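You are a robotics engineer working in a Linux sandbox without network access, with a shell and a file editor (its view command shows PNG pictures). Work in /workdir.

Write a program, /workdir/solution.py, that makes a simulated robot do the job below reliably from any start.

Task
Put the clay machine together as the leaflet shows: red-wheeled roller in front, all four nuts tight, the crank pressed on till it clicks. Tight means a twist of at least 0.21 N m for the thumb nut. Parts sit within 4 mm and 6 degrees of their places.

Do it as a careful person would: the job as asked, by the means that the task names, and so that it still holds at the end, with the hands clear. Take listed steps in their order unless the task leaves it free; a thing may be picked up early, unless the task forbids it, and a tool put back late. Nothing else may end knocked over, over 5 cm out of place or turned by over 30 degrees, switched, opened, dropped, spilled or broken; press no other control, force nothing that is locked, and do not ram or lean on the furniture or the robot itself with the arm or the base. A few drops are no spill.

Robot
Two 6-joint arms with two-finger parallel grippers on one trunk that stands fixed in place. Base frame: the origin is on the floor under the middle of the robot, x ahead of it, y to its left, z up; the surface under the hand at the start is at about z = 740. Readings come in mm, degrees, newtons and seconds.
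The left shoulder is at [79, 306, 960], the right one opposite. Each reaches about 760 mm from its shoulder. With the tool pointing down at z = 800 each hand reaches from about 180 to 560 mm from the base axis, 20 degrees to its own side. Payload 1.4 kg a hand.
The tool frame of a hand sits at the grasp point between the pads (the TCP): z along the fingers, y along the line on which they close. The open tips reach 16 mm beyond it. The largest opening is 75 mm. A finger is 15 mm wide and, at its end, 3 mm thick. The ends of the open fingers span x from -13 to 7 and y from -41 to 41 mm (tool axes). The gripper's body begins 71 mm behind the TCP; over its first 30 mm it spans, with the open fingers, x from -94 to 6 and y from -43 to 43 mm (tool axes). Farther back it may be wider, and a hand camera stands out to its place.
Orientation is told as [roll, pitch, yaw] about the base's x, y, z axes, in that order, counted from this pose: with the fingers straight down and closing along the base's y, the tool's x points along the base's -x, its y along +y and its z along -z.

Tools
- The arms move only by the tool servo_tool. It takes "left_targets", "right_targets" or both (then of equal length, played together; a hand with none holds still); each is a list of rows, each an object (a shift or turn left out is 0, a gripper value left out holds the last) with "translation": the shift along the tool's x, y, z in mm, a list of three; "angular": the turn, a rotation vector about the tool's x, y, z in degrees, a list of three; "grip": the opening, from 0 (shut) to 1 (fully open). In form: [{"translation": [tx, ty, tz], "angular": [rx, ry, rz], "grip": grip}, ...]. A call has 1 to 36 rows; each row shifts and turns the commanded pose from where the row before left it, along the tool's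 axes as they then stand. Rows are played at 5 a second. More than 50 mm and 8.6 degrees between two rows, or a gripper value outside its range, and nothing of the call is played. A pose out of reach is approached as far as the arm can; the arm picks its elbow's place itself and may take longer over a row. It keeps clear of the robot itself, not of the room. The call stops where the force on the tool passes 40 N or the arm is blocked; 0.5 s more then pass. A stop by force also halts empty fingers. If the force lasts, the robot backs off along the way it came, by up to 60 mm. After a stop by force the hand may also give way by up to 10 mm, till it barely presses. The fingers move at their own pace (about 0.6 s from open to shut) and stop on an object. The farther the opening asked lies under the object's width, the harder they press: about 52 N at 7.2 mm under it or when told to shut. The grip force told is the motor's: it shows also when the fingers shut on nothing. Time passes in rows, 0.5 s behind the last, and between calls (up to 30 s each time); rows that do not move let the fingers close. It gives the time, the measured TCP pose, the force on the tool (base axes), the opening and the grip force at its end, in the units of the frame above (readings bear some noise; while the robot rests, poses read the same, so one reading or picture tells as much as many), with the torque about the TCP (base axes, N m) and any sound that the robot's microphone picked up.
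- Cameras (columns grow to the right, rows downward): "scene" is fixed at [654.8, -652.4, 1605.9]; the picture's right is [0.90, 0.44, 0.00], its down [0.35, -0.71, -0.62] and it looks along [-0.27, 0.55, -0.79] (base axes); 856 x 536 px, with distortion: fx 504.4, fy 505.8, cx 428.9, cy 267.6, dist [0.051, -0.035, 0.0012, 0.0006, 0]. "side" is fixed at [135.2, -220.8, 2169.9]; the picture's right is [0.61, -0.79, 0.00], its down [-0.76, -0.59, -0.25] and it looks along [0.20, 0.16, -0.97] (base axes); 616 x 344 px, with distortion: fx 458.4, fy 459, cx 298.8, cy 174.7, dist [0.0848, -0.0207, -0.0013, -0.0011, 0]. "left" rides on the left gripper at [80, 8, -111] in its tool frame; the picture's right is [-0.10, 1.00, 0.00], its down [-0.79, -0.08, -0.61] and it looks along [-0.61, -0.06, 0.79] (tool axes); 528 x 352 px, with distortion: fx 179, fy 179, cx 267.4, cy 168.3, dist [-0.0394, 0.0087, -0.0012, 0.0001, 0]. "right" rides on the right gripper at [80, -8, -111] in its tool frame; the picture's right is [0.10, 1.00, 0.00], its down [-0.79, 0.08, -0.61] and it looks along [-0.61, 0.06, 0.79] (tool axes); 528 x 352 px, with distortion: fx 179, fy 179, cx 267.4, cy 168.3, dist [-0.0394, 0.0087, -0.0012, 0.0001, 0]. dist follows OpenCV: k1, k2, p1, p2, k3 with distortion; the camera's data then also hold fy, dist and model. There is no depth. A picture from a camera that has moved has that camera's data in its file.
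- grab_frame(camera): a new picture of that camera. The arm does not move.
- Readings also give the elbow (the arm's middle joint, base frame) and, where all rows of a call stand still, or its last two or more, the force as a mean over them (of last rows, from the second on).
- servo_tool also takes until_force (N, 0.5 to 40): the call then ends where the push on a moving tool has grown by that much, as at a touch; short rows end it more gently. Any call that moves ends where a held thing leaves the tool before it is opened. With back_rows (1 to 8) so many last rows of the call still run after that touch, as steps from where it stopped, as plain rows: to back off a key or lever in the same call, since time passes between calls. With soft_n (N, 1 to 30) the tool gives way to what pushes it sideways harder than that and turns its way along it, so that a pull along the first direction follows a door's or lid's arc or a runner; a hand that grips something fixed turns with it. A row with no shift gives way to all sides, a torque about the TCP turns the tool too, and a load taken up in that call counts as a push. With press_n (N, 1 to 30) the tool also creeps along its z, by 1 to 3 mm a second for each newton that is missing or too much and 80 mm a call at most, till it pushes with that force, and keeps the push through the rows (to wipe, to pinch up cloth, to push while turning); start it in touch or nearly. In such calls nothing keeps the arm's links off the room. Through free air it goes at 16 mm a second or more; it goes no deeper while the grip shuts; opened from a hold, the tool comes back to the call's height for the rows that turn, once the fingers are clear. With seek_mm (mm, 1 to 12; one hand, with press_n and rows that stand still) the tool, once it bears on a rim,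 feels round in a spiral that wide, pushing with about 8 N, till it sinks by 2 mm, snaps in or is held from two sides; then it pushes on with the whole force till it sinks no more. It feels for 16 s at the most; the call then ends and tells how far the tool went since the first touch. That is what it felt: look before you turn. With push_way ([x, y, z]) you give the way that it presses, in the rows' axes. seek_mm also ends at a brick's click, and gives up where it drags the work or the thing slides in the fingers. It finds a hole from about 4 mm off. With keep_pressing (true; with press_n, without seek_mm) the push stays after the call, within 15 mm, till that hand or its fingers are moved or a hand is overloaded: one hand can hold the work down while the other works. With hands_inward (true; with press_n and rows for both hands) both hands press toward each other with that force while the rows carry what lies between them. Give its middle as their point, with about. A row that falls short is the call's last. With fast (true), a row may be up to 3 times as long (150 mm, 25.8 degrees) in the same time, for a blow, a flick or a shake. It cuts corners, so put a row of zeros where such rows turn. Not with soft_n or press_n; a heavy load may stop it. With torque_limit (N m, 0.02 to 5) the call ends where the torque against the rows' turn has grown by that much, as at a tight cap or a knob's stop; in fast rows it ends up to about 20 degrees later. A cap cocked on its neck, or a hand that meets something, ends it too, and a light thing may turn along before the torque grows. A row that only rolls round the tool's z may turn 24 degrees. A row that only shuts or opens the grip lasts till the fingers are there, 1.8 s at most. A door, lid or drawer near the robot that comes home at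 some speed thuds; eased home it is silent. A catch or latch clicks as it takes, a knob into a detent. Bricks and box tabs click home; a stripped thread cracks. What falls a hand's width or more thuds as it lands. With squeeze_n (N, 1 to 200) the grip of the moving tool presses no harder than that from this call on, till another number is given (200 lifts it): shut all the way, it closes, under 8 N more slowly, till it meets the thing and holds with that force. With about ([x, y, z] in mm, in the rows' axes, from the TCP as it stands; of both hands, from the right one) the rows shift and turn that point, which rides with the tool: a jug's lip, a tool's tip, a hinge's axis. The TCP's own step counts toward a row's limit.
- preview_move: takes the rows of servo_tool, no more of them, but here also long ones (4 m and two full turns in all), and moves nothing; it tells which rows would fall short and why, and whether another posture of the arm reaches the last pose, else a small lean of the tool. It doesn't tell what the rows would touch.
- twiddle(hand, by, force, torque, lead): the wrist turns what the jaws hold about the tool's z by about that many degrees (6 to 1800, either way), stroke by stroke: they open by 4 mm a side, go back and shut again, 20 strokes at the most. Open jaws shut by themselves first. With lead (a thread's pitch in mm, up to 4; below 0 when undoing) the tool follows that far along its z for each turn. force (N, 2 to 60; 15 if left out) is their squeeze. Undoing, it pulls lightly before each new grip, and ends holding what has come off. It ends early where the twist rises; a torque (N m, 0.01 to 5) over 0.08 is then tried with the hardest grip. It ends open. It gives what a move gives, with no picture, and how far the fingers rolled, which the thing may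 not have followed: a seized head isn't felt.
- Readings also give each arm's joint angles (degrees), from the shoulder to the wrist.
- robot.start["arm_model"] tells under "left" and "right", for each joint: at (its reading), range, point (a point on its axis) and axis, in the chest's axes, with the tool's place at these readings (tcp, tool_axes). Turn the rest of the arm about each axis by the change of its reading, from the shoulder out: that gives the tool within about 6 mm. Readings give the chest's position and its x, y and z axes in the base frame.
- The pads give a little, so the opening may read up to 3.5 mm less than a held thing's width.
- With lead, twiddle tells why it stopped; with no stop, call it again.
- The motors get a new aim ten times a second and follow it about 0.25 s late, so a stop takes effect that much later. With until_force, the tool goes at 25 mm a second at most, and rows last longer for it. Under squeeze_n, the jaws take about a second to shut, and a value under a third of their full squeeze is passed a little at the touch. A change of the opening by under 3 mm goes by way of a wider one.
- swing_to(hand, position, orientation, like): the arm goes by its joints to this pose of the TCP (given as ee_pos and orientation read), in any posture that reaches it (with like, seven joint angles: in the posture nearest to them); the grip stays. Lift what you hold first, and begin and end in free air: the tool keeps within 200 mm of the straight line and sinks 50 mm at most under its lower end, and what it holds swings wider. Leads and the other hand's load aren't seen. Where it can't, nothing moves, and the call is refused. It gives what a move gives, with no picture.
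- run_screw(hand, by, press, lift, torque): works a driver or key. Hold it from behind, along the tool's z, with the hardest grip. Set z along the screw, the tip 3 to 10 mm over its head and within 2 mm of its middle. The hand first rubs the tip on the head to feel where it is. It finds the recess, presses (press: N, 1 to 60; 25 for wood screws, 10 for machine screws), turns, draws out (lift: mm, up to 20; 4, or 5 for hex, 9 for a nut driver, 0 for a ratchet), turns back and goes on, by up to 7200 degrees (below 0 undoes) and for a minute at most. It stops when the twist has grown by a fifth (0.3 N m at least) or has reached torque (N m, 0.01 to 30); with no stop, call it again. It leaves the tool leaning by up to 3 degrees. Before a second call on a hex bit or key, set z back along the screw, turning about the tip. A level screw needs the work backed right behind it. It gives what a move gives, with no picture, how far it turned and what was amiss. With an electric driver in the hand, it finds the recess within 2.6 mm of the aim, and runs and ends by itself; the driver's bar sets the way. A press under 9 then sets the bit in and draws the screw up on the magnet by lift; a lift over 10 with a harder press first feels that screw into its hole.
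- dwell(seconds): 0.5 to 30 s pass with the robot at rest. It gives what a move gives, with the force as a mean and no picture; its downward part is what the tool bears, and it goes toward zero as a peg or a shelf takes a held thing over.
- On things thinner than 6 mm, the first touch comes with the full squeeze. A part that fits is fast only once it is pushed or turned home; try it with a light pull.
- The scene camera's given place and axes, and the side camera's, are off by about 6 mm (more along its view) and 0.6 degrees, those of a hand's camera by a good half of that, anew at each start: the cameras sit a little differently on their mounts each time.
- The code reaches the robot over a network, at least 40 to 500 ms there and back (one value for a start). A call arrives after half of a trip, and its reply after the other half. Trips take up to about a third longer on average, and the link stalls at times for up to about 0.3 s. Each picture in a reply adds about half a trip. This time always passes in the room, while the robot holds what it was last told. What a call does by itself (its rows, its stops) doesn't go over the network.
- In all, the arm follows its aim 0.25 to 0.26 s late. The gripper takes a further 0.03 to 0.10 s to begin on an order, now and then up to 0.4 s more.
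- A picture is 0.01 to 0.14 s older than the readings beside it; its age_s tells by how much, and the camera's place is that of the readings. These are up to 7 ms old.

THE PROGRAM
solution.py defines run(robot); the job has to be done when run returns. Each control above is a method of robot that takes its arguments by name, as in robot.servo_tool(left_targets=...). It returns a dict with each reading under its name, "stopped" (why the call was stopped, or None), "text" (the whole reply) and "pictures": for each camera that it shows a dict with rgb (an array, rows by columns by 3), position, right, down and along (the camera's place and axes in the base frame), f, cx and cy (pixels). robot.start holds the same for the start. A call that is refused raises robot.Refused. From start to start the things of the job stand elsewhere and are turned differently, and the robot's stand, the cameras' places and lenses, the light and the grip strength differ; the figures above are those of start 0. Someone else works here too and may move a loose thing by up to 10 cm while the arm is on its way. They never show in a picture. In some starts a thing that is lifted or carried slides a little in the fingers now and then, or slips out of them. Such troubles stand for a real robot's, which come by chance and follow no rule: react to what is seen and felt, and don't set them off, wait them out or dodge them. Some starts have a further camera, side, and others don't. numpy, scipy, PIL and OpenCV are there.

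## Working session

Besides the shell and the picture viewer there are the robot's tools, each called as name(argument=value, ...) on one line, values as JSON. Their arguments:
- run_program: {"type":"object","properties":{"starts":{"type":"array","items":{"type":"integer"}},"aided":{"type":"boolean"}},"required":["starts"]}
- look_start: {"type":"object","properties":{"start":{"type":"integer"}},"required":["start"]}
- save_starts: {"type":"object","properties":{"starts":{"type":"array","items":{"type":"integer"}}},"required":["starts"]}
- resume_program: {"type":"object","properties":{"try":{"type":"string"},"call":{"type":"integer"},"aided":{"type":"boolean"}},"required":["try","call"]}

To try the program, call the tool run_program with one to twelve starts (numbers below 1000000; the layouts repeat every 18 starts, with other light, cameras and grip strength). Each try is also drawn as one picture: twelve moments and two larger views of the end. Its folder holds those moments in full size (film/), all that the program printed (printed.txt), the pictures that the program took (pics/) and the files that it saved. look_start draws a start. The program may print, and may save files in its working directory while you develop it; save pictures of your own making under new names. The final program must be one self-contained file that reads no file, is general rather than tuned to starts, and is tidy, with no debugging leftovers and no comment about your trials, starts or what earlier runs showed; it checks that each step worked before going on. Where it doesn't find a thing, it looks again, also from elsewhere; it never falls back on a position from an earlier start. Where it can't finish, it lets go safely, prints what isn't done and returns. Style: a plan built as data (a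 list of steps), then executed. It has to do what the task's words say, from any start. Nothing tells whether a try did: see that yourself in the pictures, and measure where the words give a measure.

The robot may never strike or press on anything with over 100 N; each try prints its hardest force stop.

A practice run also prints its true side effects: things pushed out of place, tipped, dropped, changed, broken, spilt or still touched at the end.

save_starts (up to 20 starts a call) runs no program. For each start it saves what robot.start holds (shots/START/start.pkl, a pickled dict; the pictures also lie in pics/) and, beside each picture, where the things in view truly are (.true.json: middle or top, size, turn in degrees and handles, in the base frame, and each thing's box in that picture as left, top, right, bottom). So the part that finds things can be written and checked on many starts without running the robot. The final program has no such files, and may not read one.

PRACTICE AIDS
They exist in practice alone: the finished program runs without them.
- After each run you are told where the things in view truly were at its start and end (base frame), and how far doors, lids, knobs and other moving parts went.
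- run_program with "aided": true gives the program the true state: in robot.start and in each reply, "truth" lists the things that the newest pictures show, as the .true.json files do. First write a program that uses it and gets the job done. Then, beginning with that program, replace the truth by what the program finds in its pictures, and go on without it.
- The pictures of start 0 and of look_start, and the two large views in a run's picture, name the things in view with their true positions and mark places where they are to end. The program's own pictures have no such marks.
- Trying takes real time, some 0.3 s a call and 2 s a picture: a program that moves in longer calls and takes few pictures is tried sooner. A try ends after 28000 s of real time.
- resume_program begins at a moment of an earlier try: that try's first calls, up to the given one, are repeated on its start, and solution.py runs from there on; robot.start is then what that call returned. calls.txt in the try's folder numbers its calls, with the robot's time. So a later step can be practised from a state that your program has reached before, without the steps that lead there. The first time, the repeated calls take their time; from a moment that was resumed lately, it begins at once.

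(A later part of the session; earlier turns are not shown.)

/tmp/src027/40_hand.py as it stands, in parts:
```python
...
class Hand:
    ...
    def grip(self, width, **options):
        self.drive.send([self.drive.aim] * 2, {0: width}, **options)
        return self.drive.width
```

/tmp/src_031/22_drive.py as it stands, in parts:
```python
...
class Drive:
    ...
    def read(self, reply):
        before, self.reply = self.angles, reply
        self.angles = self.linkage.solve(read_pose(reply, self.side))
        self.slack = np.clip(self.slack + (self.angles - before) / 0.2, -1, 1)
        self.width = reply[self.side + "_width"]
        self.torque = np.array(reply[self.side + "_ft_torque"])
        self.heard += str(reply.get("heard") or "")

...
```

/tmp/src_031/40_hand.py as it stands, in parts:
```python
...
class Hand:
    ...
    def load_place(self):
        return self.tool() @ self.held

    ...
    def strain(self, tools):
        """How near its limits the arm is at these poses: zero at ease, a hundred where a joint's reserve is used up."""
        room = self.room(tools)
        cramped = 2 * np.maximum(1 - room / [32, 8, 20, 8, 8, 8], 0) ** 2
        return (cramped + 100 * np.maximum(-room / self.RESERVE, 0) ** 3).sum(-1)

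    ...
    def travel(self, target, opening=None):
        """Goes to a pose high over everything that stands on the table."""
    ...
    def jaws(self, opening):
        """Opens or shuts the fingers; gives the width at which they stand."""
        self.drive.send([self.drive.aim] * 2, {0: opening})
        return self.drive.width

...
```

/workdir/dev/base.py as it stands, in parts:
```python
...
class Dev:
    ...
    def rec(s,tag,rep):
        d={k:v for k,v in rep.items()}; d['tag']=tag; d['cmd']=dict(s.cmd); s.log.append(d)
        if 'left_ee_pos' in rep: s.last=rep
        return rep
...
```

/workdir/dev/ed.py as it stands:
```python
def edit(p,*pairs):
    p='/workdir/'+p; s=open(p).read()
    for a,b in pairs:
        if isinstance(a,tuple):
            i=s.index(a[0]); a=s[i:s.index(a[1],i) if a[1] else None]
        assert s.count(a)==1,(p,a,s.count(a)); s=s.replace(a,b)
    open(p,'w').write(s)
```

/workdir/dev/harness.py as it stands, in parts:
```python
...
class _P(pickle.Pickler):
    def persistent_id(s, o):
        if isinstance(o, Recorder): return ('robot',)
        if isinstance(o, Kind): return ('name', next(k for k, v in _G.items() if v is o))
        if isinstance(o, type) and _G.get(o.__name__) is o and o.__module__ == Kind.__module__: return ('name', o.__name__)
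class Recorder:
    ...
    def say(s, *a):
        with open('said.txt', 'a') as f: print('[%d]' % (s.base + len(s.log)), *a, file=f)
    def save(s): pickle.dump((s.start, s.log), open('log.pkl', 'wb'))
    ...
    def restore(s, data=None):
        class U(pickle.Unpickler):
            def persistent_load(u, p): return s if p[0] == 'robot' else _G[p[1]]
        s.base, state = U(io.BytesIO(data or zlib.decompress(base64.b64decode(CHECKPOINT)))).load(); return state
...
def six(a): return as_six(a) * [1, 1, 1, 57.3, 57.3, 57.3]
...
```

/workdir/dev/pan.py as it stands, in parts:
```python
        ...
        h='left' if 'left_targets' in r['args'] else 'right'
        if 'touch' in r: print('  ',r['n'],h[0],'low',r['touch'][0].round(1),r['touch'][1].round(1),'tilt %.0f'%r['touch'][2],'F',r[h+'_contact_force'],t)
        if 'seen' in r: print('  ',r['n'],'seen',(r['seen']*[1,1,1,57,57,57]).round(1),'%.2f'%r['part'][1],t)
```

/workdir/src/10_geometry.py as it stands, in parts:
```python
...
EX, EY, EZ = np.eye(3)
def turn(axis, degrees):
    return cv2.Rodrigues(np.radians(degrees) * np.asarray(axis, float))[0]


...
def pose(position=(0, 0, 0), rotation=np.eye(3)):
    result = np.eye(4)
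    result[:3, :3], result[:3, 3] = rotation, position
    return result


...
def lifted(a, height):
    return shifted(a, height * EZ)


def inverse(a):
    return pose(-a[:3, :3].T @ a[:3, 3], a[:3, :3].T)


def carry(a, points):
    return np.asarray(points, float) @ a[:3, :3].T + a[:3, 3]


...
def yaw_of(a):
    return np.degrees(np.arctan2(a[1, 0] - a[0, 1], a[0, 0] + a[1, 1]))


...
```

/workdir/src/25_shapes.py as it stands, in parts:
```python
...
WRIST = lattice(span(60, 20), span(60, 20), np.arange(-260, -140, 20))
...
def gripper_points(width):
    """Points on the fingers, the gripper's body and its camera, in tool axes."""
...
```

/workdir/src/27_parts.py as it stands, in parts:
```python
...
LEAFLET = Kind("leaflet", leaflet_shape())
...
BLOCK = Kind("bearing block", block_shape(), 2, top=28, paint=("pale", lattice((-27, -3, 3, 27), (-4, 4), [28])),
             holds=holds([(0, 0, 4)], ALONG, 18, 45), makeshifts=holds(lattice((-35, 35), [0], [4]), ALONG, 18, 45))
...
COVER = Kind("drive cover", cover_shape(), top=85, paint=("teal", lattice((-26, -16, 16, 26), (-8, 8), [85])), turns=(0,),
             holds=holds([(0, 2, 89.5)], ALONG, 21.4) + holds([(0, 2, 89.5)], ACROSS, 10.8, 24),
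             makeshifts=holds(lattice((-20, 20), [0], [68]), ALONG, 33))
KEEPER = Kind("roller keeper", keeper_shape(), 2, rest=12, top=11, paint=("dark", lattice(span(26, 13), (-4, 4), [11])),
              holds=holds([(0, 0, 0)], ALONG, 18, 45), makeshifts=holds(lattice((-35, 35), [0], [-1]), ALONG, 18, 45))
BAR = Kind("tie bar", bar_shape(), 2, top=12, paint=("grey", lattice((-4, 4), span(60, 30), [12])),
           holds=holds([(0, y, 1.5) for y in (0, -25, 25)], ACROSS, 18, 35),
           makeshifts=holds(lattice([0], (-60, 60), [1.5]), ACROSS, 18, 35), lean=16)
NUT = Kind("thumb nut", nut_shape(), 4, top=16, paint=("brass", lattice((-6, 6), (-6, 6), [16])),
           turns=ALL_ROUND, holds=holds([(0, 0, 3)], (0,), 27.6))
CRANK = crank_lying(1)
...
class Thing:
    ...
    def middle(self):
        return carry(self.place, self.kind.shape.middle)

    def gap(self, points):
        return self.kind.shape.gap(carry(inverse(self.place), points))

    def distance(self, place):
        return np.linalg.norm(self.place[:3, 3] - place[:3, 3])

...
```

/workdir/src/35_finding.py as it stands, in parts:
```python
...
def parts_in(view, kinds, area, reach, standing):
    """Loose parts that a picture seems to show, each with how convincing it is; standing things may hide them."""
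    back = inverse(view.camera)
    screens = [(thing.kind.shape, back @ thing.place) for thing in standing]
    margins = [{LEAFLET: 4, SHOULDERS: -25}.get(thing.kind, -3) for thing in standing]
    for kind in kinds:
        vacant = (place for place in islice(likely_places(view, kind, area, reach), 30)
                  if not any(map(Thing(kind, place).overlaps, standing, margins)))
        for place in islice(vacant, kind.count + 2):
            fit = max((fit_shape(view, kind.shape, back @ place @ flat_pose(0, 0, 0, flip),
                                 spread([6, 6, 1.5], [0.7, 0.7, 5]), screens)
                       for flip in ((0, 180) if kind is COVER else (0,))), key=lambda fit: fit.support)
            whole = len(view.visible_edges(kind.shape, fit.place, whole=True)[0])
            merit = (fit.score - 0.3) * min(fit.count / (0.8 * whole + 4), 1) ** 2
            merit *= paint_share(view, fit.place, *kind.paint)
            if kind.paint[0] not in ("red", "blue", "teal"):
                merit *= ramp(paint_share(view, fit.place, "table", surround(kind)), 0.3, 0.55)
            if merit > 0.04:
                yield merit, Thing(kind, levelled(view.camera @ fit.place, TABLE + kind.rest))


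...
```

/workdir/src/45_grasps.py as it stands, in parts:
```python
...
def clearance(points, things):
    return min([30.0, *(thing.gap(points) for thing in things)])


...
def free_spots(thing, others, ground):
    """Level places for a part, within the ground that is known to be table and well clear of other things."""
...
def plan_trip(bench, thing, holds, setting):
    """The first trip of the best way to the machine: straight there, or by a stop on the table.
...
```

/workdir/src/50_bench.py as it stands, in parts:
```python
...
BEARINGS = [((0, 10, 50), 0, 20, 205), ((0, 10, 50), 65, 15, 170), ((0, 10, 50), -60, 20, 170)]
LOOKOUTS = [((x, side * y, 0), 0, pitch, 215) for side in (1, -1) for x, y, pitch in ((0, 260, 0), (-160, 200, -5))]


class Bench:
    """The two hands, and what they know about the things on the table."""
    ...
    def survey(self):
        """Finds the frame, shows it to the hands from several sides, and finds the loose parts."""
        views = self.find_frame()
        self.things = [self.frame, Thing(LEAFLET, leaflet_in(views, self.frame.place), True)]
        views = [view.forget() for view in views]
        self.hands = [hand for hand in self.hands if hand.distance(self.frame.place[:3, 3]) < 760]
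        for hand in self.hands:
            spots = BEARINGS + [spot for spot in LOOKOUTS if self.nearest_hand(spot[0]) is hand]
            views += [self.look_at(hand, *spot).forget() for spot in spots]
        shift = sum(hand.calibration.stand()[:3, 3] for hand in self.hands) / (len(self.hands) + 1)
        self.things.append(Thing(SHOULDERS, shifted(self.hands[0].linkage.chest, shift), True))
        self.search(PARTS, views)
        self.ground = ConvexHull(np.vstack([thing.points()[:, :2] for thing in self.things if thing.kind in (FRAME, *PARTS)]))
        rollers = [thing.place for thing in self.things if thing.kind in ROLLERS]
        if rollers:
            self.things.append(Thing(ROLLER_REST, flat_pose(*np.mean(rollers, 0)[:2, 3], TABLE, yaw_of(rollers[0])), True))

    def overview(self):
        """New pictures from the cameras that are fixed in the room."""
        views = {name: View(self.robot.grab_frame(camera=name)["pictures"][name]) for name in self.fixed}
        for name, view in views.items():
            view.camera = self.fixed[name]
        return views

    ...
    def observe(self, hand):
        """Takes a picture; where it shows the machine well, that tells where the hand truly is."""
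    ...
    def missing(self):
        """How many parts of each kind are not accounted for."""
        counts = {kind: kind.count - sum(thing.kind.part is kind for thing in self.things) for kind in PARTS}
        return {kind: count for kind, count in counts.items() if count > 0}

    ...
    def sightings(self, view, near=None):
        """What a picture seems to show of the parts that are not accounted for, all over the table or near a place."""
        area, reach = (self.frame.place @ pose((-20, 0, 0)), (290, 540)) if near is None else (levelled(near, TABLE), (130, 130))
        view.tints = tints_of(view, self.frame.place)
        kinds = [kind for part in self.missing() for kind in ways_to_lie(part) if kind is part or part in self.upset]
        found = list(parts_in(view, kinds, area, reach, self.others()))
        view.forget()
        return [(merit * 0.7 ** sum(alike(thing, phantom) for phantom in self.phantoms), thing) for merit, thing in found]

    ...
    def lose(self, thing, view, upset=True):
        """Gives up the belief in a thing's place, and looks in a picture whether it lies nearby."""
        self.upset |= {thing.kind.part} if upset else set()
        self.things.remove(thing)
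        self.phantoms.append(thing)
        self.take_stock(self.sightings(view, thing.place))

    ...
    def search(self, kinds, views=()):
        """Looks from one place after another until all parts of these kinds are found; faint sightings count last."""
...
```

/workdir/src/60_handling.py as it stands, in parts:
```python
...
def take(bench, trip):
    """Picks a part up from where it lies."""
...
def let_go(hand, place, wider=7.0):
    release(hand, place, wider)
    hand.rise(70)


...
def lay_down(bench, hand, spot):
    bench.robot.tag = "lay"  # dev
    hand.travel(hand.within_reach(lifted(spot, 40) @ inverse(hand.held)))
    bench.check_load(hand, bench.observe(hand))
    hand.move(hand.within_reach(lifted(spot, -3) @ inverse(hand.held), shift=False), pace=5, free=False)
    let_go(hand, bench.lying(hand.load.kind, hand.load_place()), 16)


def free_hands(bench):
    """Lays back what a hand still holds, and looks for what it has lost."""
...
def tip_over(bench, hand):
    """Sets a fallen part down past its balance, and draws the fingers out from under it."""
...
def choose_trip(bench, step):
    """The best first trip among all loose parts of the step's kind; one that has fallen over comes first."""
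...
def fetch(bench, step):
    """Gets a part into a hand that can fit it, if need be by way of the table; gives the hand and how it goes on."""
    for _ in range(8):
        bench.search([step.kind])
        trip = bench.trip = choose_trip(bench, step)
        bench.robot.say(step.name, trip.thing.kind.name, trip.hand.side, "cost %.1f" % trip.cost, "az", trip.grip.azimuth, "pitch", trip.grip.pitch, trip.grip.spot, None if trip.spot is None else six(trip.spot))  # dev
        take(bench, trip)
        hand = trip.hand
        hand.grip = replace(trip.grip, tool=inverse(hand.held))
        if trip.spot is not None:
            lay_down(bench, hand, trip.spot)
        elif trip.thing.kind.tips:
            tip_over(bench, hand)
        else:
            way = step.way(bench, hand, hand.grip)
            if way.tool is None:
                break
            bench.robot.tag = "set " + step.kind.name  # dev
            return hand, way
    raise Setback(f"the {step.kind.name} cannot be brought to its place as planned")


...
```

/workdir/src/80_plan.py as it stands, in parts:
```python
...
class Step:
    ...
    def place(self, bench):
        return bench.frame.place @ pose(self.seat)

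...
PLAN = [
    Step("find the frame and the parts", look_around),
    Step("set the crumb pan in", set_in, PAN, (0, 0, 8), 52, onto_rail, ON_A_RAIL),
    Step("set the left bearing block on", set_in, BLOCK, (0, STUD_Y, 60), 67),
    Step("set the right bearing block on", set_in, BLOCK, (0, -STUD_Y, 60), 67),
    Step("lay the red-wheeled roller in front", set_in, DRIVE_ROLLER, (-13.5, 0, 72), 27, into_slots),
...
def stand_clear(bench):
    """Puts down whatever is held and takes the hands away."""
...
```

```bash
cd /workdir; cat > /tmp/e5.py <<'EOF'
exec(open('/workdir/dev/ed.py').read())
edit('src/35_finding.py',('{LEAFLET: 4,','{LEAFLET: 12,'))
edit('src/50_bench.py',('''        found = list(parts_in(view, kinds, area, reach, self.others()))
''','''        found = [(merit, thing) for merit, thing in parts_in(view, kinds, area, reach, self.others())
                 if any(hand.distance(thing.middle()) < REACH for hand in self.hands)]
'''),('''hand.distance(self.frame.place[:3, 3]) < 760]''','''hand.distance(self.frame.place[:3, 3]) < REACH]'''),
('''for x, y, pitch in ((0, 260, 0), (-160, 200, -5))]
''','''for x, y, pitch in ((0, 260, 0), (-160, 200, -5))]
REACH = 760
'''))
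EOF
python /tmp/e5.py
cat > dev/drop.py <<'EOF'
# dev: drop parts on purpose, then right them
def truth_near(robot, name, point):
    for r in robot.log[::-1]:
        T = [t for t in r.get('truth', []) if t['name'] == name]
        if T and r['call'] == 'grab_frame':
            t = min(T, key=lambda t: np.linalg.norm(np.array(t['centre'][:2]) - point[:2]))
            return 'TRUE c%s yaw %s tilt %s z%s' % (t['centre'], t['yaw'], t['tilt'], t['foot_top_z'])
_examine = Bench.examine
def _ex(self, thing):
    try: _examine(self, thing)
    finally: self.robot.say('   ->', thing.kind.name, thing.middle().round(), '%.0f' % yaw_of(thing.place), truth_near(self.robot, thing.kind.part.name, thing.middle()))
Bench.examine = _ex
def run(robot):
    bench = Bench(robot); bench.survey()
    seed = int(abs(robot.start['right_ee_pos'][1]) * 10 + robot.start['left_ee_pos'][0] * 1000); rng = np.random.default_rng(seed)
    kinds = [BLOCK, KEEPER, BAR, NUT, COVER, CRANK]; kinds = [kinds[i] for i in rng.permutation(6)][:NDROP]
    for kind in kinds:
        step = next(s for s in PLAN if s.kind is kind); bench.failed_trips, bench.phantoms = [], []
        try:
            free_hands(bench); bench.search([kind])
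            trip = bench.trip = min((plan_trip(bench, t, kind.holds, lambda h, g: 0) for t in bench.things if t.kind is kind), key=lambda t: t.cost)
            trip.spot = None; take(bench, trip); hand, thing = trip.hand, trip.thing
            others = bench.others(); spots = free_spots(thing, others, bench.ground); best = []
            for k in rng.permutation(len(spots))[:150]:
                axis = {BLOCK: EX, KEEPER: EX, BAR: EY, CRANK: EY}.get(kind, [EX, EY][rng.integers(2)])
                tilt = rng.uniform(*TILT) * rng.choice([-1, 1]); P = lifted(spots[k], rng.uniform(*HIGH)) @ pose(kind.shape.middle) @ pose(rotation=turn(axis, tilt)) @ pose(-kind.shape.middle)
                T = P @ inverse(hand.held)
                if hand.strain(T) < 3 and clearance(carry(T, np.vstack([gripper_points(60), WRIST])), others) > 15:
                    best.append((min(o.kind.shape.gap(carry(inverse(o.place), spots[k] [None, :3, 3] + 5 * EZ), 120) for o in others), len(best), T, tilt, P))
            _, _, T, tilt, P = max(best)
            robot.tag = 'drop'; hand.travel(T); hand.jaws(70); robot.dwell(seconds=1)
            robot.say('DROP', kind.name, 'tilt %.0f' % tilt, 'at', P[:3, 3].round())
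        except (Setback, ValueError, robot.Refused) as e:
            robot.say('no drop', kind.name, e); continue
        if True:
            let_go(hand, hand.load_place(), 40); bench.lose(thing, bench.observe(hand))
        for k in range(9):
            bench.trip = None
            try:
                free_hands(bench); bench.search([kind])
                if kind in bench.missing(): robot.say('   missing', truth_near(robot, kind.name, P[:3, 3])); 
                if kind in bench.missing() and k: break
                trip = bench.trip = choose_trip(bench, step)
                if not any(t.kind.tips for t in bench.things if t.kind.part is kind):
                    robot.say('READY', kind.name, 'after', k); print('ready', kind.name, k); break
                robot.say('  trip', trip.thing.kind.name, trip.hand.side, 'cost %.1f' % trip.cost, trip.grip.azimuth, trip.grip.pitch, trip.grip.spot, None if trip.spot is None else six(trip.spot)[[0, 1, 5]])
                if not trip.thing.kind.tips: robot.say('NO WAY', kind.name); break
                take(bench, trip); hand = trip.hand; hand.grip = replace(trip.grip, tool=inverse(hand.held))
                if trip.spot is not None: lay_down(bench, hand, trip.spot)
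                else: tip_over(bench, hand)
            except (Setback, robot.Refused) as e:
                robot.say('SETBACK', e)
                if bench.trip is not None: bench.failed_trips.append(bench.trip)
        else: robot.say('GAVE UP', kind.name)
        robot.save()
    stand_clear(bench); bench.overview()
NDROP, TILT, HIGH = 4, (25, 75), (70, 130)
EOF
dev/mk.sh dev/drop.py; sed -i 's/next(k for k, v in _G.items() if v is o))$/next((k for k, v in _G.items() if v is o), None) or FALLEN.index(o))/; s/else _G\[p\[1\]\]/else FALLEN[p[1]] if isinstance(p[1], int) else _G[p[1]]/' dev/harness.py; grep -n FALLEN dev/harness.py; dev/mk.sh dev/drop.py
```

```text
8:        if isinstance(o, Kind): return ('name', next((k for k, v in _G.items() if v is o), None) or FALLEN.index(o))
29:            def persistent_load(u, p): return s if p[0] == 'robot' else FALLEN[p[1]] if isinstance(p[1], int) else _G[p[1]]
```

run_program(starts=[0,2,5,11,13,15], aided=true)

```text
start 0: the program ran to its end; ended at 1222 s after 329 calls; force stops 0; side effects: none; picture: runs/032_start0/film.png
truly, at the start (base frame, mm): crumb pan middle [394.0, -412.0, 750.0], turned -83.0 degrees; bearing block middle [362.0, 270.0, 754.0], turned -31.0 degrees; roller keeper middle [683.0, -199.0, 752.0], turned 172.0 degrees; tie bar middle [470.0, -375.0, 746.0], turned -92.0 degrees; bearing block middle [504.0, 146.0, 754.0], turned 70.0 degrees; roller keeper middle [670.0, 91.0, 752.0], turned 176.0 degrees; tie bar middle [513.0, -297.0, 746.0], turned 94.0 degrees; drive roller middle [380.0, -182.0, 760.0], turned 4.0 degrees; idle roller middle [440.0, -168.0, 760.0], turned 4.0 degrees; drive cover middle [555.0, 279.0, 791.0], turned 79.0 degrees;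 crank middle [609.0, -342.0, 750.0], turned -29.0 degrees; thumb nut middle [461.0, 215.0, 748.0], turned -126.0 degrees; thumb nut middle [330.0, 3.0, 748.0], turned -159.0 degrees; thumb nut middle [465.0, 85.0, 748.0], turned -23.0 degrees; thumb nut middle [610.0, 55.0, 748.0], turned -77.0 degrees; roller rest middle [411.0, -176.0, 747.0], turned -86.0 degrees
truly, at the end (base frame, mm): crumb pan middle [394.0, -412.0, 750.0], turned -83.0 degrees; bearing block middle [358.0, 272.0, 754.0], turned -32.0 degrees; roller keeper middle [707.0, -295.0, 752.0], turned -1.0 degrees; tie bar middle [470.0, -375.0, 746.0], turned -92.0 degrees; bearing block middle [507.0, 143.0, 754.0], turned 70.0 degrees; roller keeper middle [670.0, 91.0, 752.0], turned 176.0 degrees; tie bar middle [513.0, -297.0, 746.0], turned 94.0 degrees; drive roller middle [380.0, -182.0, 760.0], turned 4.0 degrees; idle roller middle [440.0, -168.0, 760.0], turned 4.0 degrees; drive cover middle [530.0, 186.0, 791.0], turned 60.0 degrees; crank middle [404.0, 261.0, 750.0], turned -135.0 degrees; thumb nut middle [461.0, 215.0, 748.0], turned -126.0 degrees; thumb nut middle [327.0, -2.0, 748.0], turned -168.0 degrees; thumb nut middle [468.0, -22.0, 748.0], turned -141.0 degrees; thumb nut middle [610.0, 55.0, 748.0], turned -77.0 degrees; roller rest middle [411.0, -176.0, 747.0], turned -86.0 degrees
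ready drive cover 7
ready crank 0
ready thumb nut 2

start 2: the program ran to its end; ended at 979 s after 303 calls; force stops 0; side effects: none; picture: runs/032_start2/film.png
truly, at the start (base frame, mm): crumb pan middle [314.0, -283.0, 750.0], turned -91.0 degrees; bearing block middle [420.0, -80.0, 754.0], turned 170.0 degrees; roller keeper middle [591.0, -89.0, 752.0], turned -13.0 degrees; tie bar middle [394.0, -287.0, 746.0], turned -96.0 degrees; bearing block middle [544.0, 344.0, 754.0], turned -76.0 degrees; roller keeper middle [421.0, 280.0, 752.0], turned -4.0 degrees; tie bar middle [499.0, -405.0, 746.0], turned -4.0 degrees; drive roller middle [300.0, 1.0, 760.0], turned -2.0 degrees; idle roller middle [360.0, 9.0, 760.0], turned -2.0 degrees; drive cover middle [495.0, 167.0, 791.0], turned -91.0 degrees; crank middle [522.0, -209.0, 750.0], turned -35.0 degrees; thumb nut middle [314.0, 260.0, 748.0], turned -58.0 degrees; thumb nut middle [304.0, 154.0, 748.0], turned 15.0 degrees; thumb nut middle [516.0, 289.0, 748.0], turned -3.0 degrees; thumb nut middle [555.0, 240.0, 748.0], turned -117.0 degrees; roller rest middle [331.0, 4.0, 747.0], turned -92.0 degrees
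truly, at the end (base frame, mm): crumb pan middle [314.0, -283.0, 750.0], turned -91.0 degrees; bearing block middle [420.0, -80.0, 754.0], turned 170.0 degrees; roller keeper middle [591.0, -89.0, 752.0], turned -13.0 degrees; tie bar middle [394.0, -287.0, 746.0], turned -96.0 degrees; bearing block middle [544.0, 344.0, 754.0], turned -76.0 degrees; roller keeper middle [435.0, 214.0, 752.0], turned -89.0 degrees; tie bar middle [498.0, -405.0, 746.0], turned -4.0 degrees; drive roller middle [300.0, 1.0, 760.0], turned -2.0 degrees; idle roller middle [360.0, 9.0, 760.0], turned -2.0 degrees; drive cover middle [463.0, -274.0, 791.0], turned 120.0 degrees; crank middle [622.0, -234.0, 750.0], turned -89.0 degrees; thumb nut middle [314.0, 260.0, 748.0], turned -58.0 degrees; thumb nut middle [304.0, 154.0, 748.0], turned 15.0 degrees; thumb nut middle [516.0, 289.0, 748.0], turned -3.0 degrees; thumb nut middle [555.0, 240.0, 748.0], turned -117.0 degrees; stepping stone middle [550.0, -585.0, 747.0], turned -90.0 degrees
ready drive cover 5
ready roller keeper 1
ready crank 0

start 5: the program ran to its end; ended at 1181 s after 358 calls; force stops 0; side effects: mac cover on the floor; picture: runs/032_start5/film.png
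truly, at the start (base frame, mm): crumb pan middle [386.0, -314.0, 750.0], turned -149.0 degrees; bearing block middle [521.0, 402.0, 754.0], turned 66.0 degrees; roller keeper middle [432.0, 139.0, 752.0], turned 118.0 degrees; tie bar middle [488.0, -282.0, 746.0], turned -87.0 degrees; bearing block middle [454.0, 257.0, 754.0], turned 80.0 degrees; roller keeper middle [494.0, 328.0, 752.0], turned -95.0 degrees; tie bar middle [545.0, -243.0, 746.0], turned 77.0 degrees; drive roller middle [371.0, -39.0, 760.0], turned 13.0 degrees; idle roller middle [427.0, -15.0, 760.0], turned 13.0 degrees; drive cover middle [737.0, 368.0, 791.0], turned 52.0 degrees; crank middle [637.0, -300.0, 750.0], turned 28.0 degrees; thumb nut middle [320.0, 243.0, 748.0], turned -82.0 degrees; thumb nut middle [334.0, 154.0, 748.0], turned 129.0 degrees; thumb nut middle [570.0, 219.0, 748.0], turned 109.0 degrees; thumb nut middle [584.0, 167.0, 748.0], turned -164.0 degrees; roller rest middle [400.0, -28.0, 747.0], turned -76.0 degrees
truly, at the end (base frame, mm): crumb pan middle [386.0, -314.0, 750.0], turned -149.0 degrees; bearing block middle [508.0, 393.0, 754.0], turned 48.0 degrees; roller keeper middle [432.0, 139.0, 752.0], turned 118.0 degrees; tie bar middle [488.0, -282.0, 746.0], turned -87.0 degrees; bearing block middle [454.0, 257.0, 754.0], turned 80.0 degrees; roller keeper middle [494.0, 328.0, 752.0], turned -95.0 degrees; tie bar middle [541.0, -161.0, 746.0], turned 1.0 degrees; drive roller middle [371.0, -39.0, 760.0], turned 13.0 degrees; idle roller middle [427.0, -15.0, 760.0], turned 13.0 degrees; drive cover middle [186.0, 890.0, 16.0], turned -114.0 degrees; crank middle [746.0, -221.0, 752.0], turned -167.0 degrees; thumb nut middle [320.0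, 243.0, 748.0], turned -82.0 degrees; thumb nut middle [334.0, 154.0, 748.0], turned 129.0 degrees; thumb nut middle [570.0, 219.0, 748.0], turned 109.0 degrees; thumb nut middle [787.0, 390.0, 748.0], turned 7.0 degrees
ready tie bar 1
ready thumb nut 0

start 11: the program ran to its end; ended at 1480 s after 400 calls; force stops 0; side effects: none; picture: runs/032_start11/film.png
truly, at the start (base frame, mm): crumb pan middle [315.0, -83.0, 750.0], turned -116.0 degrees; bearing block middle [433.0, 353.0, 754.0], turned -95.0 degrees; roller keeper middle [622.0, 226.0, 752.0], turned -20.0 degrees; tie bar middle [483.0, -284.0, 746.0], turned -61.0 degrees; bearing block middle [550.0, 437.0, 754.0], turned 73.0 degrees; roller keeper middle [312.0, 495.0, 752.0], turned 168.0 degrees; tie bar middle [585.0, 9.0, 746.0], turned 84.0 degrees; drive roller middle [306.0, 117.0, 760.0], turned 9.0 degrees; idle roller middle [363.0, 137.0, 760.0], turned 9.0 degrees; drive cover middle [417.0, 492.0, 791.0], turned 13.0 degrees; crank middle [464.0, -20.0, 750.0], turned -6.0 degrees; thumb nut middle [318.0, 391.0, 748.0], turned 38.0 degrees; thumb nut middle [322.0, 307.0, 748.0], turned -77.0 degrees; thumb nut middle [638.0, 415.0, 748.0], turned -110.0 degrees; thumb nut middle [526.0, 373.0, 748.0], turned -76.0 degrees; roller rest middle [335.0, 126.0, 747.0], turned -81.0 degrees
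truly, at the end (base frame, mm): crumb pan middle [315.0, -83.0, 750.0], turned -116.0 degrees; bearing block middle [433.0, 353.0, 754.0], turned -95.0 degrees; roller keeper middle [622.0, 226.0, 752.0], turned -20.0 degrees; tie bar middle [373.0, -290.0, 746.0], turned -33.0 degrees; bearing block middle [550.0, 437.0, 754.0], turned 73.0 degrees; roller keeper middle [312.0, 495.0, 752.0], turned 168.0 degrees; tie bar middle [585.0, 9.0, 746.0], turned 84.0 degrees; drive roller middle [306.0, 117.0, 760.0], turned 9.0 degrees; idle roller middle [363.0, 137.0, 760.0], turned 9.0 degrees; drive cover middle [413.0, 417.0, 791.0], turned -90.0 degrees; crank middle [582.0, -208.0, 750.0], turned 97.0 degrees; thumb nut middle [318.0, 391.0, 748.0], turned 38.0 degrees; thumb nut middle [322.0, 307.0, 748.0], turned -77.0 degrees; thumb nut middle [638.0, 415.0, 748.0], turned -110.0 degrees; thumb nut middle [479.0, -273.0, 748.0], turned 23.0 degrees; stepping stone middle [550.0, -435.0, 747.0], turned -90.0 degrees
ready crank 0
ready tie bar 0
ready thumb nut 4
ready drive cover 5

start 13: the program ran to its end; ended at 662 s after 197 calls; force stops 0; side effects: none; picture: runs/032_start13/film.png
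truly, at the start (base frame, mm): crumb pan middle [362.0, -458.0, 750.0], turned -33.0 degrees; bearing block middle [646.0, 185.0, 754.0], turned -28.0 degrees; roller keeper middle [616.0, -45.0, 752.0], turned 4.0 degrees; tie bar middle [540.0, -405.0, 746.0], turned 176.0 degrees; bearing block middle [388.0, 208.0, 754.0], turned -13.0 degrees; roller keeper middle [546.0, 143.0, 752.0], turned -58.0 degrees; tie bar middle [457.0, -213.0, 746.0], turned -19.0 degrees; drive roller middle [310.0, -69.0, 760.0], turned 13.0 degrees; idle roller middle [366.0, -45.0, 760.0], turned 13.0 degrees; drive cover middle [638.0, 290.0, 791.0], turned 22.0 degrees; crank middle [557.0, -328.0, 750.0], turned -33.0 degrees; thumb nut middle [288.0, 229.0, 748.0], turned 100.0 degrees; thumb nut middle [389.0, 92.0, 748.0], turned -89.0 degrees; thumb nut middle [492.0, 320.0, 748.0], turned -121.0 degrees; thumb nut middle [638.0, 102.0, 748.0], turned -70.0 degrees; roller rest middle [339.0, -58.0, 747.0], turned -77.0 degrees
truly, at the end (base frame, mm): crumb pan middle [362.0, -458.0, 750.0], turned -33.0 degrees; bearing block middle [649.0, 185.0, 754.0], turned -23.0 degrees; roller keeper middle [616.0, -45.0, 752.0], turned 4.0 degrees; tie bar middle [387.0, -271.0, 746.0], turned 175.0 degrees; bearing block middle [385.0, 208.0, 754.0], turned -19.0 degrees; roller keeper middle [482.0, 131.0, 752.0], turned -146.0 degrees; tie bar middle [457.0, -213.0, 746.0], turned -19.0 degrees; drive roller middle [310.0, -69.0, 760.0], turned 13.0 degrees; idle roller middle [366.0, -45.0, 760.0], turned 13.0 degrees; drive cover middle [544.0, 240.0, 791.0], turned 30.0 degrees; crank middle [557.0, -328.0, 750.0], turned -33.0 degrees; thumb nut middle [288.0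, 229.0, 748.0], turned 100.0 degrees; thumb nut middle [445.0, 276.0, 748.0], turned 64.0 degrees; thumb nut middle [492.0, 320.0, 748.0], turned -121.0 degrees; thumb nut middle [639.0, 102.0, 748.0], turned -68.0 degrees
ready tie bar 0
ready thumb nut 0
ready roller keeper 1
ready drive cover 1

start 15: the program ran to its end; ended at 1625 s after 448 calls; force stops 1, the hardest at 40 N; side effects: none; picture: runs/032_start15/film.png
truly, at the start (base frame, mm): crumb pan middle [328.0, -198.0, 750.0], turned -40.0 degrees; bearing block middle [280.0, 446.0, 754.0], turned 13.0 degrees; roller keeper middle [608.0, -46.0, 752.0], turned -166.0 degrees; tie bar middle [436.0, -267.0, 746.0], turned -94.0 degrees; bearing block middle [520.0, 338.0, 754.0], turned -140.0 degrees; roller keeper middle [648.0, 336.0, 752.0], turned 62.0 degrees; tie bar middle [489.0, -279.0, 746.0], turned -83.0 degrees; drive roller middle [295.0, 20.0, 760.0], turned -12.0 degrees; idle roller middle [356.0, 18.0, 760.0], turned -12.0 degrees; drive cover middle [398.0, 299.0, 791.0], turned 62.0 degrees; crank middle [633.0, -166.0, 750.0], turned -32.0 degrees; thumb nut middle [301.0, 328.0, 748.0], turned -90.0 degrees; thumb nut middle [298.0, 248.0, 748.0], turned 128.0 degrees; thumb nut middle [665.0, 255.0, 748.0], turned -84.0 degrees; thumb nut middle [624.0, 148.0, 748.0], turned -59.0 degrees; roller rest middle [326.0, 18.0, 747.0], turned -102.0 degrees
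truly, at the end (base frame, mm): crumb pan middle [328.0, -198.0, 750.0], turned -40.0 degrees; bearing block middle [280.0, 446.0, 754.0], turned 13.0 degrees; roller keeper middle [608.0, -46.0, 752.0], turned -166.0 degrees; tie bar middle [533.0, 257.0, 746.0], turned -2.0 degrees; bearing block middle [518.0, 314.0, 749.0], turned -140.0 degrees; roller keeper middle [409.0, -309.0, 752.0], turned 46.0 degrees; tie bar middle [489.0, -279.0, 746.0], turned -83.0 degrees; drive roller middle [295.0, 20.0, 760.0], turned -12.0 degrees; idle roller middle [356.0, 18.0, 760.0], turned -12.0 degrees; drive cover middle [421.0, 333.0, 791.0], turned -88.0 degrees; crank middle [633.0, -166.0, 750.0], turned -32.0 degrees; thumb nut middle [301.0, 328.0, 748.0], turned -90.0 degrees; thumb nut middle [298.0, 248.0, 748.0], turned 128.0 degrees; thumb nut middle [665.0, 255.0, 748.0], turned -84.0 degrees; thumb nut middle [624.0, 148.0, 748.0], turned -59.0 degrees; stepping stone middle [550.0, -535.0, 747.0], turned -90.0 degrees
ready tie bar 1
ready roller keeper 1
ready drive cover 3
```

```bash
cd /workdir; for s in 0 2 5; do echo "== $s"; cut -c1-210 runs/032_start$s/said.txt; done
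```

```text
== 0
[53] DROP drive cover tilt 47 at [593. 214. 833.]
[67]    examine drive cover on its left side 139.0; drive cover on its right side 110.5; drive cover on its left side 81.1; drive cover on its right side 77.2;
[67]    -> drive cover on its left side [558. 278. 773.] 118 TRUE c[570.0, 273.0, 773.0] yaw 27.0 tilt 90 z[740.0, 806.0]
[67]   trip drive cover on its left side left cost 5.1 180 37.5 [96.  2. -5.] None
[78] SETBACK the fingers closed to 32 mm on the drive cover on its left side
[88]    examine drive cover on its left side 134.1; drive cover on its right side 106.0; drive cover on its right side 80.8; drive cover on its left side 71.6;
[88]    -> drive cover on its left side [558. 277. 773.] 118 TRUE c[570.0, 273.0, 773.0] yaw 28.0 tilt 90 z[740.0, 806.0]
[88]   trip drive cover on its left side left cost 5.7 0 0.0 [96.  2. -5.] None
[112]    examine drive cover on its back 0.0; drive cover on its back 0.0; drive cover on its back 0.0; drive cover on its back 0.0;
[112]    -> drive cover on its left side [530. 184. 773.] 35 TRUE c[625.0, 170.0, 756.0] yaw 166.0 tilt 90 z[740.0, 773.0]
[112] SETBACK the drive cover is not where it seemed to be
[118]    examine drive cover on its face 154.4; drive cover on its back 28.1; drive cover on its face 7.8; drive cover on its face 7.7;
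[118]    -> drive cover on its face [615. 174. 756.] 125 TRUE c[625.0, 170.0, 756.0] yaw 166.0 tilt 90 z[740.0, 773.0]
[118]   trip drive cover on its face left cost 8.6 -90 37.5 [  0. -96.  -4.] [544.2  186.62 180.01]
[136]   trip drive cover on its face left cost 4.5 90 22.5 [  0. -96.  -4.] None
[145] SETBACK the drive cover on its face cannot be turned as planned
[153]   trip drive cover on its face left cost 5.1 90 22.5 [  0. -96.  -4.] None
[162] SETBACK the drive cover on its face cannot be turned as planned
[170]   trip drive cover on its face left cost 5.2 90 37.5 [  0. -96.  -4.] None
[196]    examine drive cover 107.9; drive cover 61.3; drive cover on its right side -3.0; drive cover on its left side -9.6;
[196]    -> drive cover [519. 189. 792.] 150 TRUE c[530.0, 186.0, 791.0] yaw 60.0 tilt 0 z[740.0, 843.0]
[196] READY drive cover after 7
[211] DROP crank tilt -39 at [331. 101. 847.]
[226]    examine crank 76.1; crank 0.0; crank 0.0; crank 0.0;
[226]    -> crank [395. 264. 750.] 44 TRUE c[404.0, 261.0, 750.0] yaw -135.0 tilt 90 z[739.0, 761.0]
[226] READY crank after 0
[239] DROP thumb nut tilt -54 at [334. 120. 860.]
[254]    examine thumb nut on its edge 32.3; thumb nut on its edge 27.2; thumb nut on its edge 22.1; thumb nut on its edge 10.3;
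[254]    -> thumb nut on its edge [417.   4. 754.] 22 TRUE c[427.0, 2.0, 753.0] yaw -68.0 tilt 90 z[735.0, 771.0]
[254]   trip thumb nut on its edge left cost 4.1 0 22.5 [11.  0. -7.] [424.2    6.62  60.  ]
[269]   trip thumb nut on its edge left cost 1.2 180 30.0 [11.  0. -7.] None
[295]    examine thumb nut 28.7; thumb nut on its edge 7.5; thumb nut leaning 7.5; thumb nut leaning 7.4;
[295]    -> thumb nut [365. -22. 748.] -120 TRUE c[327.0, -2.0, 748.0] yaw -168.0 tilt 0 z[740.0, 756.0]
[295] READY thumb nut after 2
[310] DROP roller keeper tilt -44 at [ 604. -293.  825.]
[325]    examine roller keeper upside down 124.1; roller keeper 50.9; roller keeper on its side 11.1; roller keeper -8.8;
[325]    -> roller keeper upside down [ 697. -289.  752.] 89 TRUE c[707.0, -295.0, 752.0] yaw -1.0 tilt 180 z[740.0, 763.0]
[325]   trip roller keeper left cost 5.6 0 45.0 [0. 0. 0.] None
[325] NO WAY roller keeper
== 2
[53] DROP drive cover tilt -52 at [ 462. -345.  862.]
[68]    examine drive cover on its back 235.1; drive cover on its back 133.5; drive cover on its face 121.2; drive cover on its face 100.5;
[68]    -> drive cover on its back [ 460. -251.  756.] 0 TRUE c[459.0, -247.0, 756.0] yaw -89.0 tilt 90 z[740.0, 773.0]
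[68]   trip drive cover on its back right cost 4.4 -90 15.0 [ 0. 96. -8.] None
[82] SETBACK the fingers closed to 0 mm on the drive cover on its back
[92]    examine drive cover on its back 252.9; drive cover on its back 134.2; drive cover on its face 130.3; drive cover on its face 103.5;
[92]    -> drive cover on its back [ 473. -252.  756.] 2 TRUE c[472.0, -248.0, 756.0] yaw -88.0 tilt 90 z[740.0, 773.0]
[92]   trip drive cover on its back right cost 5.7 -90 30.0 [ 0. 96. -8.] None
[106] SETBACK the fingers closed to 0 mm on the drive cover on its back
[112]    examine drive cover on its back 245.0; drive cover on its back 135.0; drive cover on its face 130.6; drive cover on its face 103.4;
[112]    -> drive cover on its back [ 490. -269.  756.] 5 TRUE c[489.0, -265.0, 756.0] yaw -85.0 tilt 90 z[740.0, 773.0]
[112]   trip drive cover on its back right cost 6.5 -90 15.0 [ 0. 96. -8.] None
[126] SETBACK the fingers closed to 0 mm on the drive cover on its back
[136]    examine drive cover on its back 248.8; drive cover on its back 137.0; drive cover on its face 126.8; drive cover on its face 102.4;
[136]    -> drive cover on its back [ 491. -270.  756.] 5 TRUE c[490.0, -265.0, 756.0] yaw -85.0 tilt 90 z[740.0, 773.0]
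[136]   trip drive cover on its back right cost 7.6 90 22.5 [ 0. 96. -8.] [ 462.17 -364.58    0.  ]
[151]   trip drive cover on its back right cost 4.9 -90 30.0 [ 0. 96. -8.] None
[176]    examine drive cover 137.0; drive cover 109.2; drive cover -0.3; drive cover -7.3;
[176]    -> drive cover [ 464. -278.  792.] -150 TRUE c[463.0, -274.0, 791.0] yaw 120.0 tilt 0 z[740.0, 843.0]
[176] READY drive cover after 5
[191] DROP roller keeper tilt -54 at [432. 206. 823.]
[233]    examine roller keeper on its side 118.2; roller keeper on its side 63.5; roller keeper 9.8; roller keeper upside down -7.6;
[233]    -> roller keeper on its side [434. 201. 749.] -34 TRUE c[433.0, 207.0, 749.0] yaw 44.0 tilt 90 z[740.0, 758.0]
[233]   trip roller keeper on its side left cost 1.6 0 15.0 [-35.   -5.5   1. ] None
[255]    examine roller keeper 133.5; roller keeper upside down 1.3; roller keeper on its side -3.6; roller keeper on its side -24.0;
[255]    -> roller keeper [436. 209. 752.] 1 TRUE c[435.0, 214.0, 752.0] yaw -89.0 tilt 0 z[740.0, 763.0]
[255] READY roller keeper after 1
[265] no drop tie bar max() iterable argument is empty
[285] DROP crank tilt -48 at [ 559. -219.  834.]
[299]    examine crank 105.3; crank 0.0; crank 0.0; crank 0.0;
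[299]    -> crank [ 622. -238.  750.] 91 TRUE c[622.0, -234.0, 750.0] yaw -89.0 tilt 90 z[739.0, 761.0]
[299] READY crank after 0
== 5
[51] DROP tie bar tilt -74 at [ 596. -179.  833.]
[65]    examine tie bar on its side 154.3; tie bar on its side 147.7; tie bar 42.7; tie bar on its side -116.1;
[65]    -> tie bar on its side [ 600. -164.  749.] -121 TRUE c[584.0, -170.0, 749.0] yaw -31.0 tilt 90 z[740.0, 758.0]
[65]   trip tie bar on its side right cost 2.3 90 22.5 [6. 0. 0.] None
[88]    examine tie bar 166.8; tie bar on its side 26.0; tie bar on its side 25.5; tie bar on its side -88.1;
[88]    -> tie bar [ 557. -156.  746.] -90 TRUE c[541.0, -161.0, 746.0] yaw 1.0 tilt 0 z[740.0, 752.0]
[88] READY tie bar after 1
[105] DROP thumb nut tilt -46 at [658. 293. 855.]
[157]    examine thumb nut 15.9; thumb nut upside down 7.4; thumb nut leaning 5.3; thumb nut leaning 4.8;
[157]    -> thumb nut [804. 396. 748.] -0 TRUE c[787.0, 390.0, 748.0] yaw 7.0 tilt 0 z[740.0, 756.0]
[157] READY thumb nut after 0
[170] DROP drive cover tilt -45 at [665. 387. 879.]
[214]    missing TRUE c[186.0, 890.0, 16.0] yaw -114.0 tilt 90 z[0.0, 33.0]
[214] SETBACK no drive cover is to be seen
[254]    missing TRUE c[186.0, 890.0, 16.0] yaw -114.0 tilt 90 z[0.0, 33.0]
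[266] DROP crank tilt -31 at [ 624. -271.  866.]
[312]    missing TRUE c[746.0, -221.0, 752.0] yaw -167.0 tilt 90 z[739.0, 765.0]
[312] SETBACK no crank is to be seen
[354]    missing TRUE c[746.0, -221.0, 752.0] yaw -167.0 tilt 90 z[739.0, 765.0]
```

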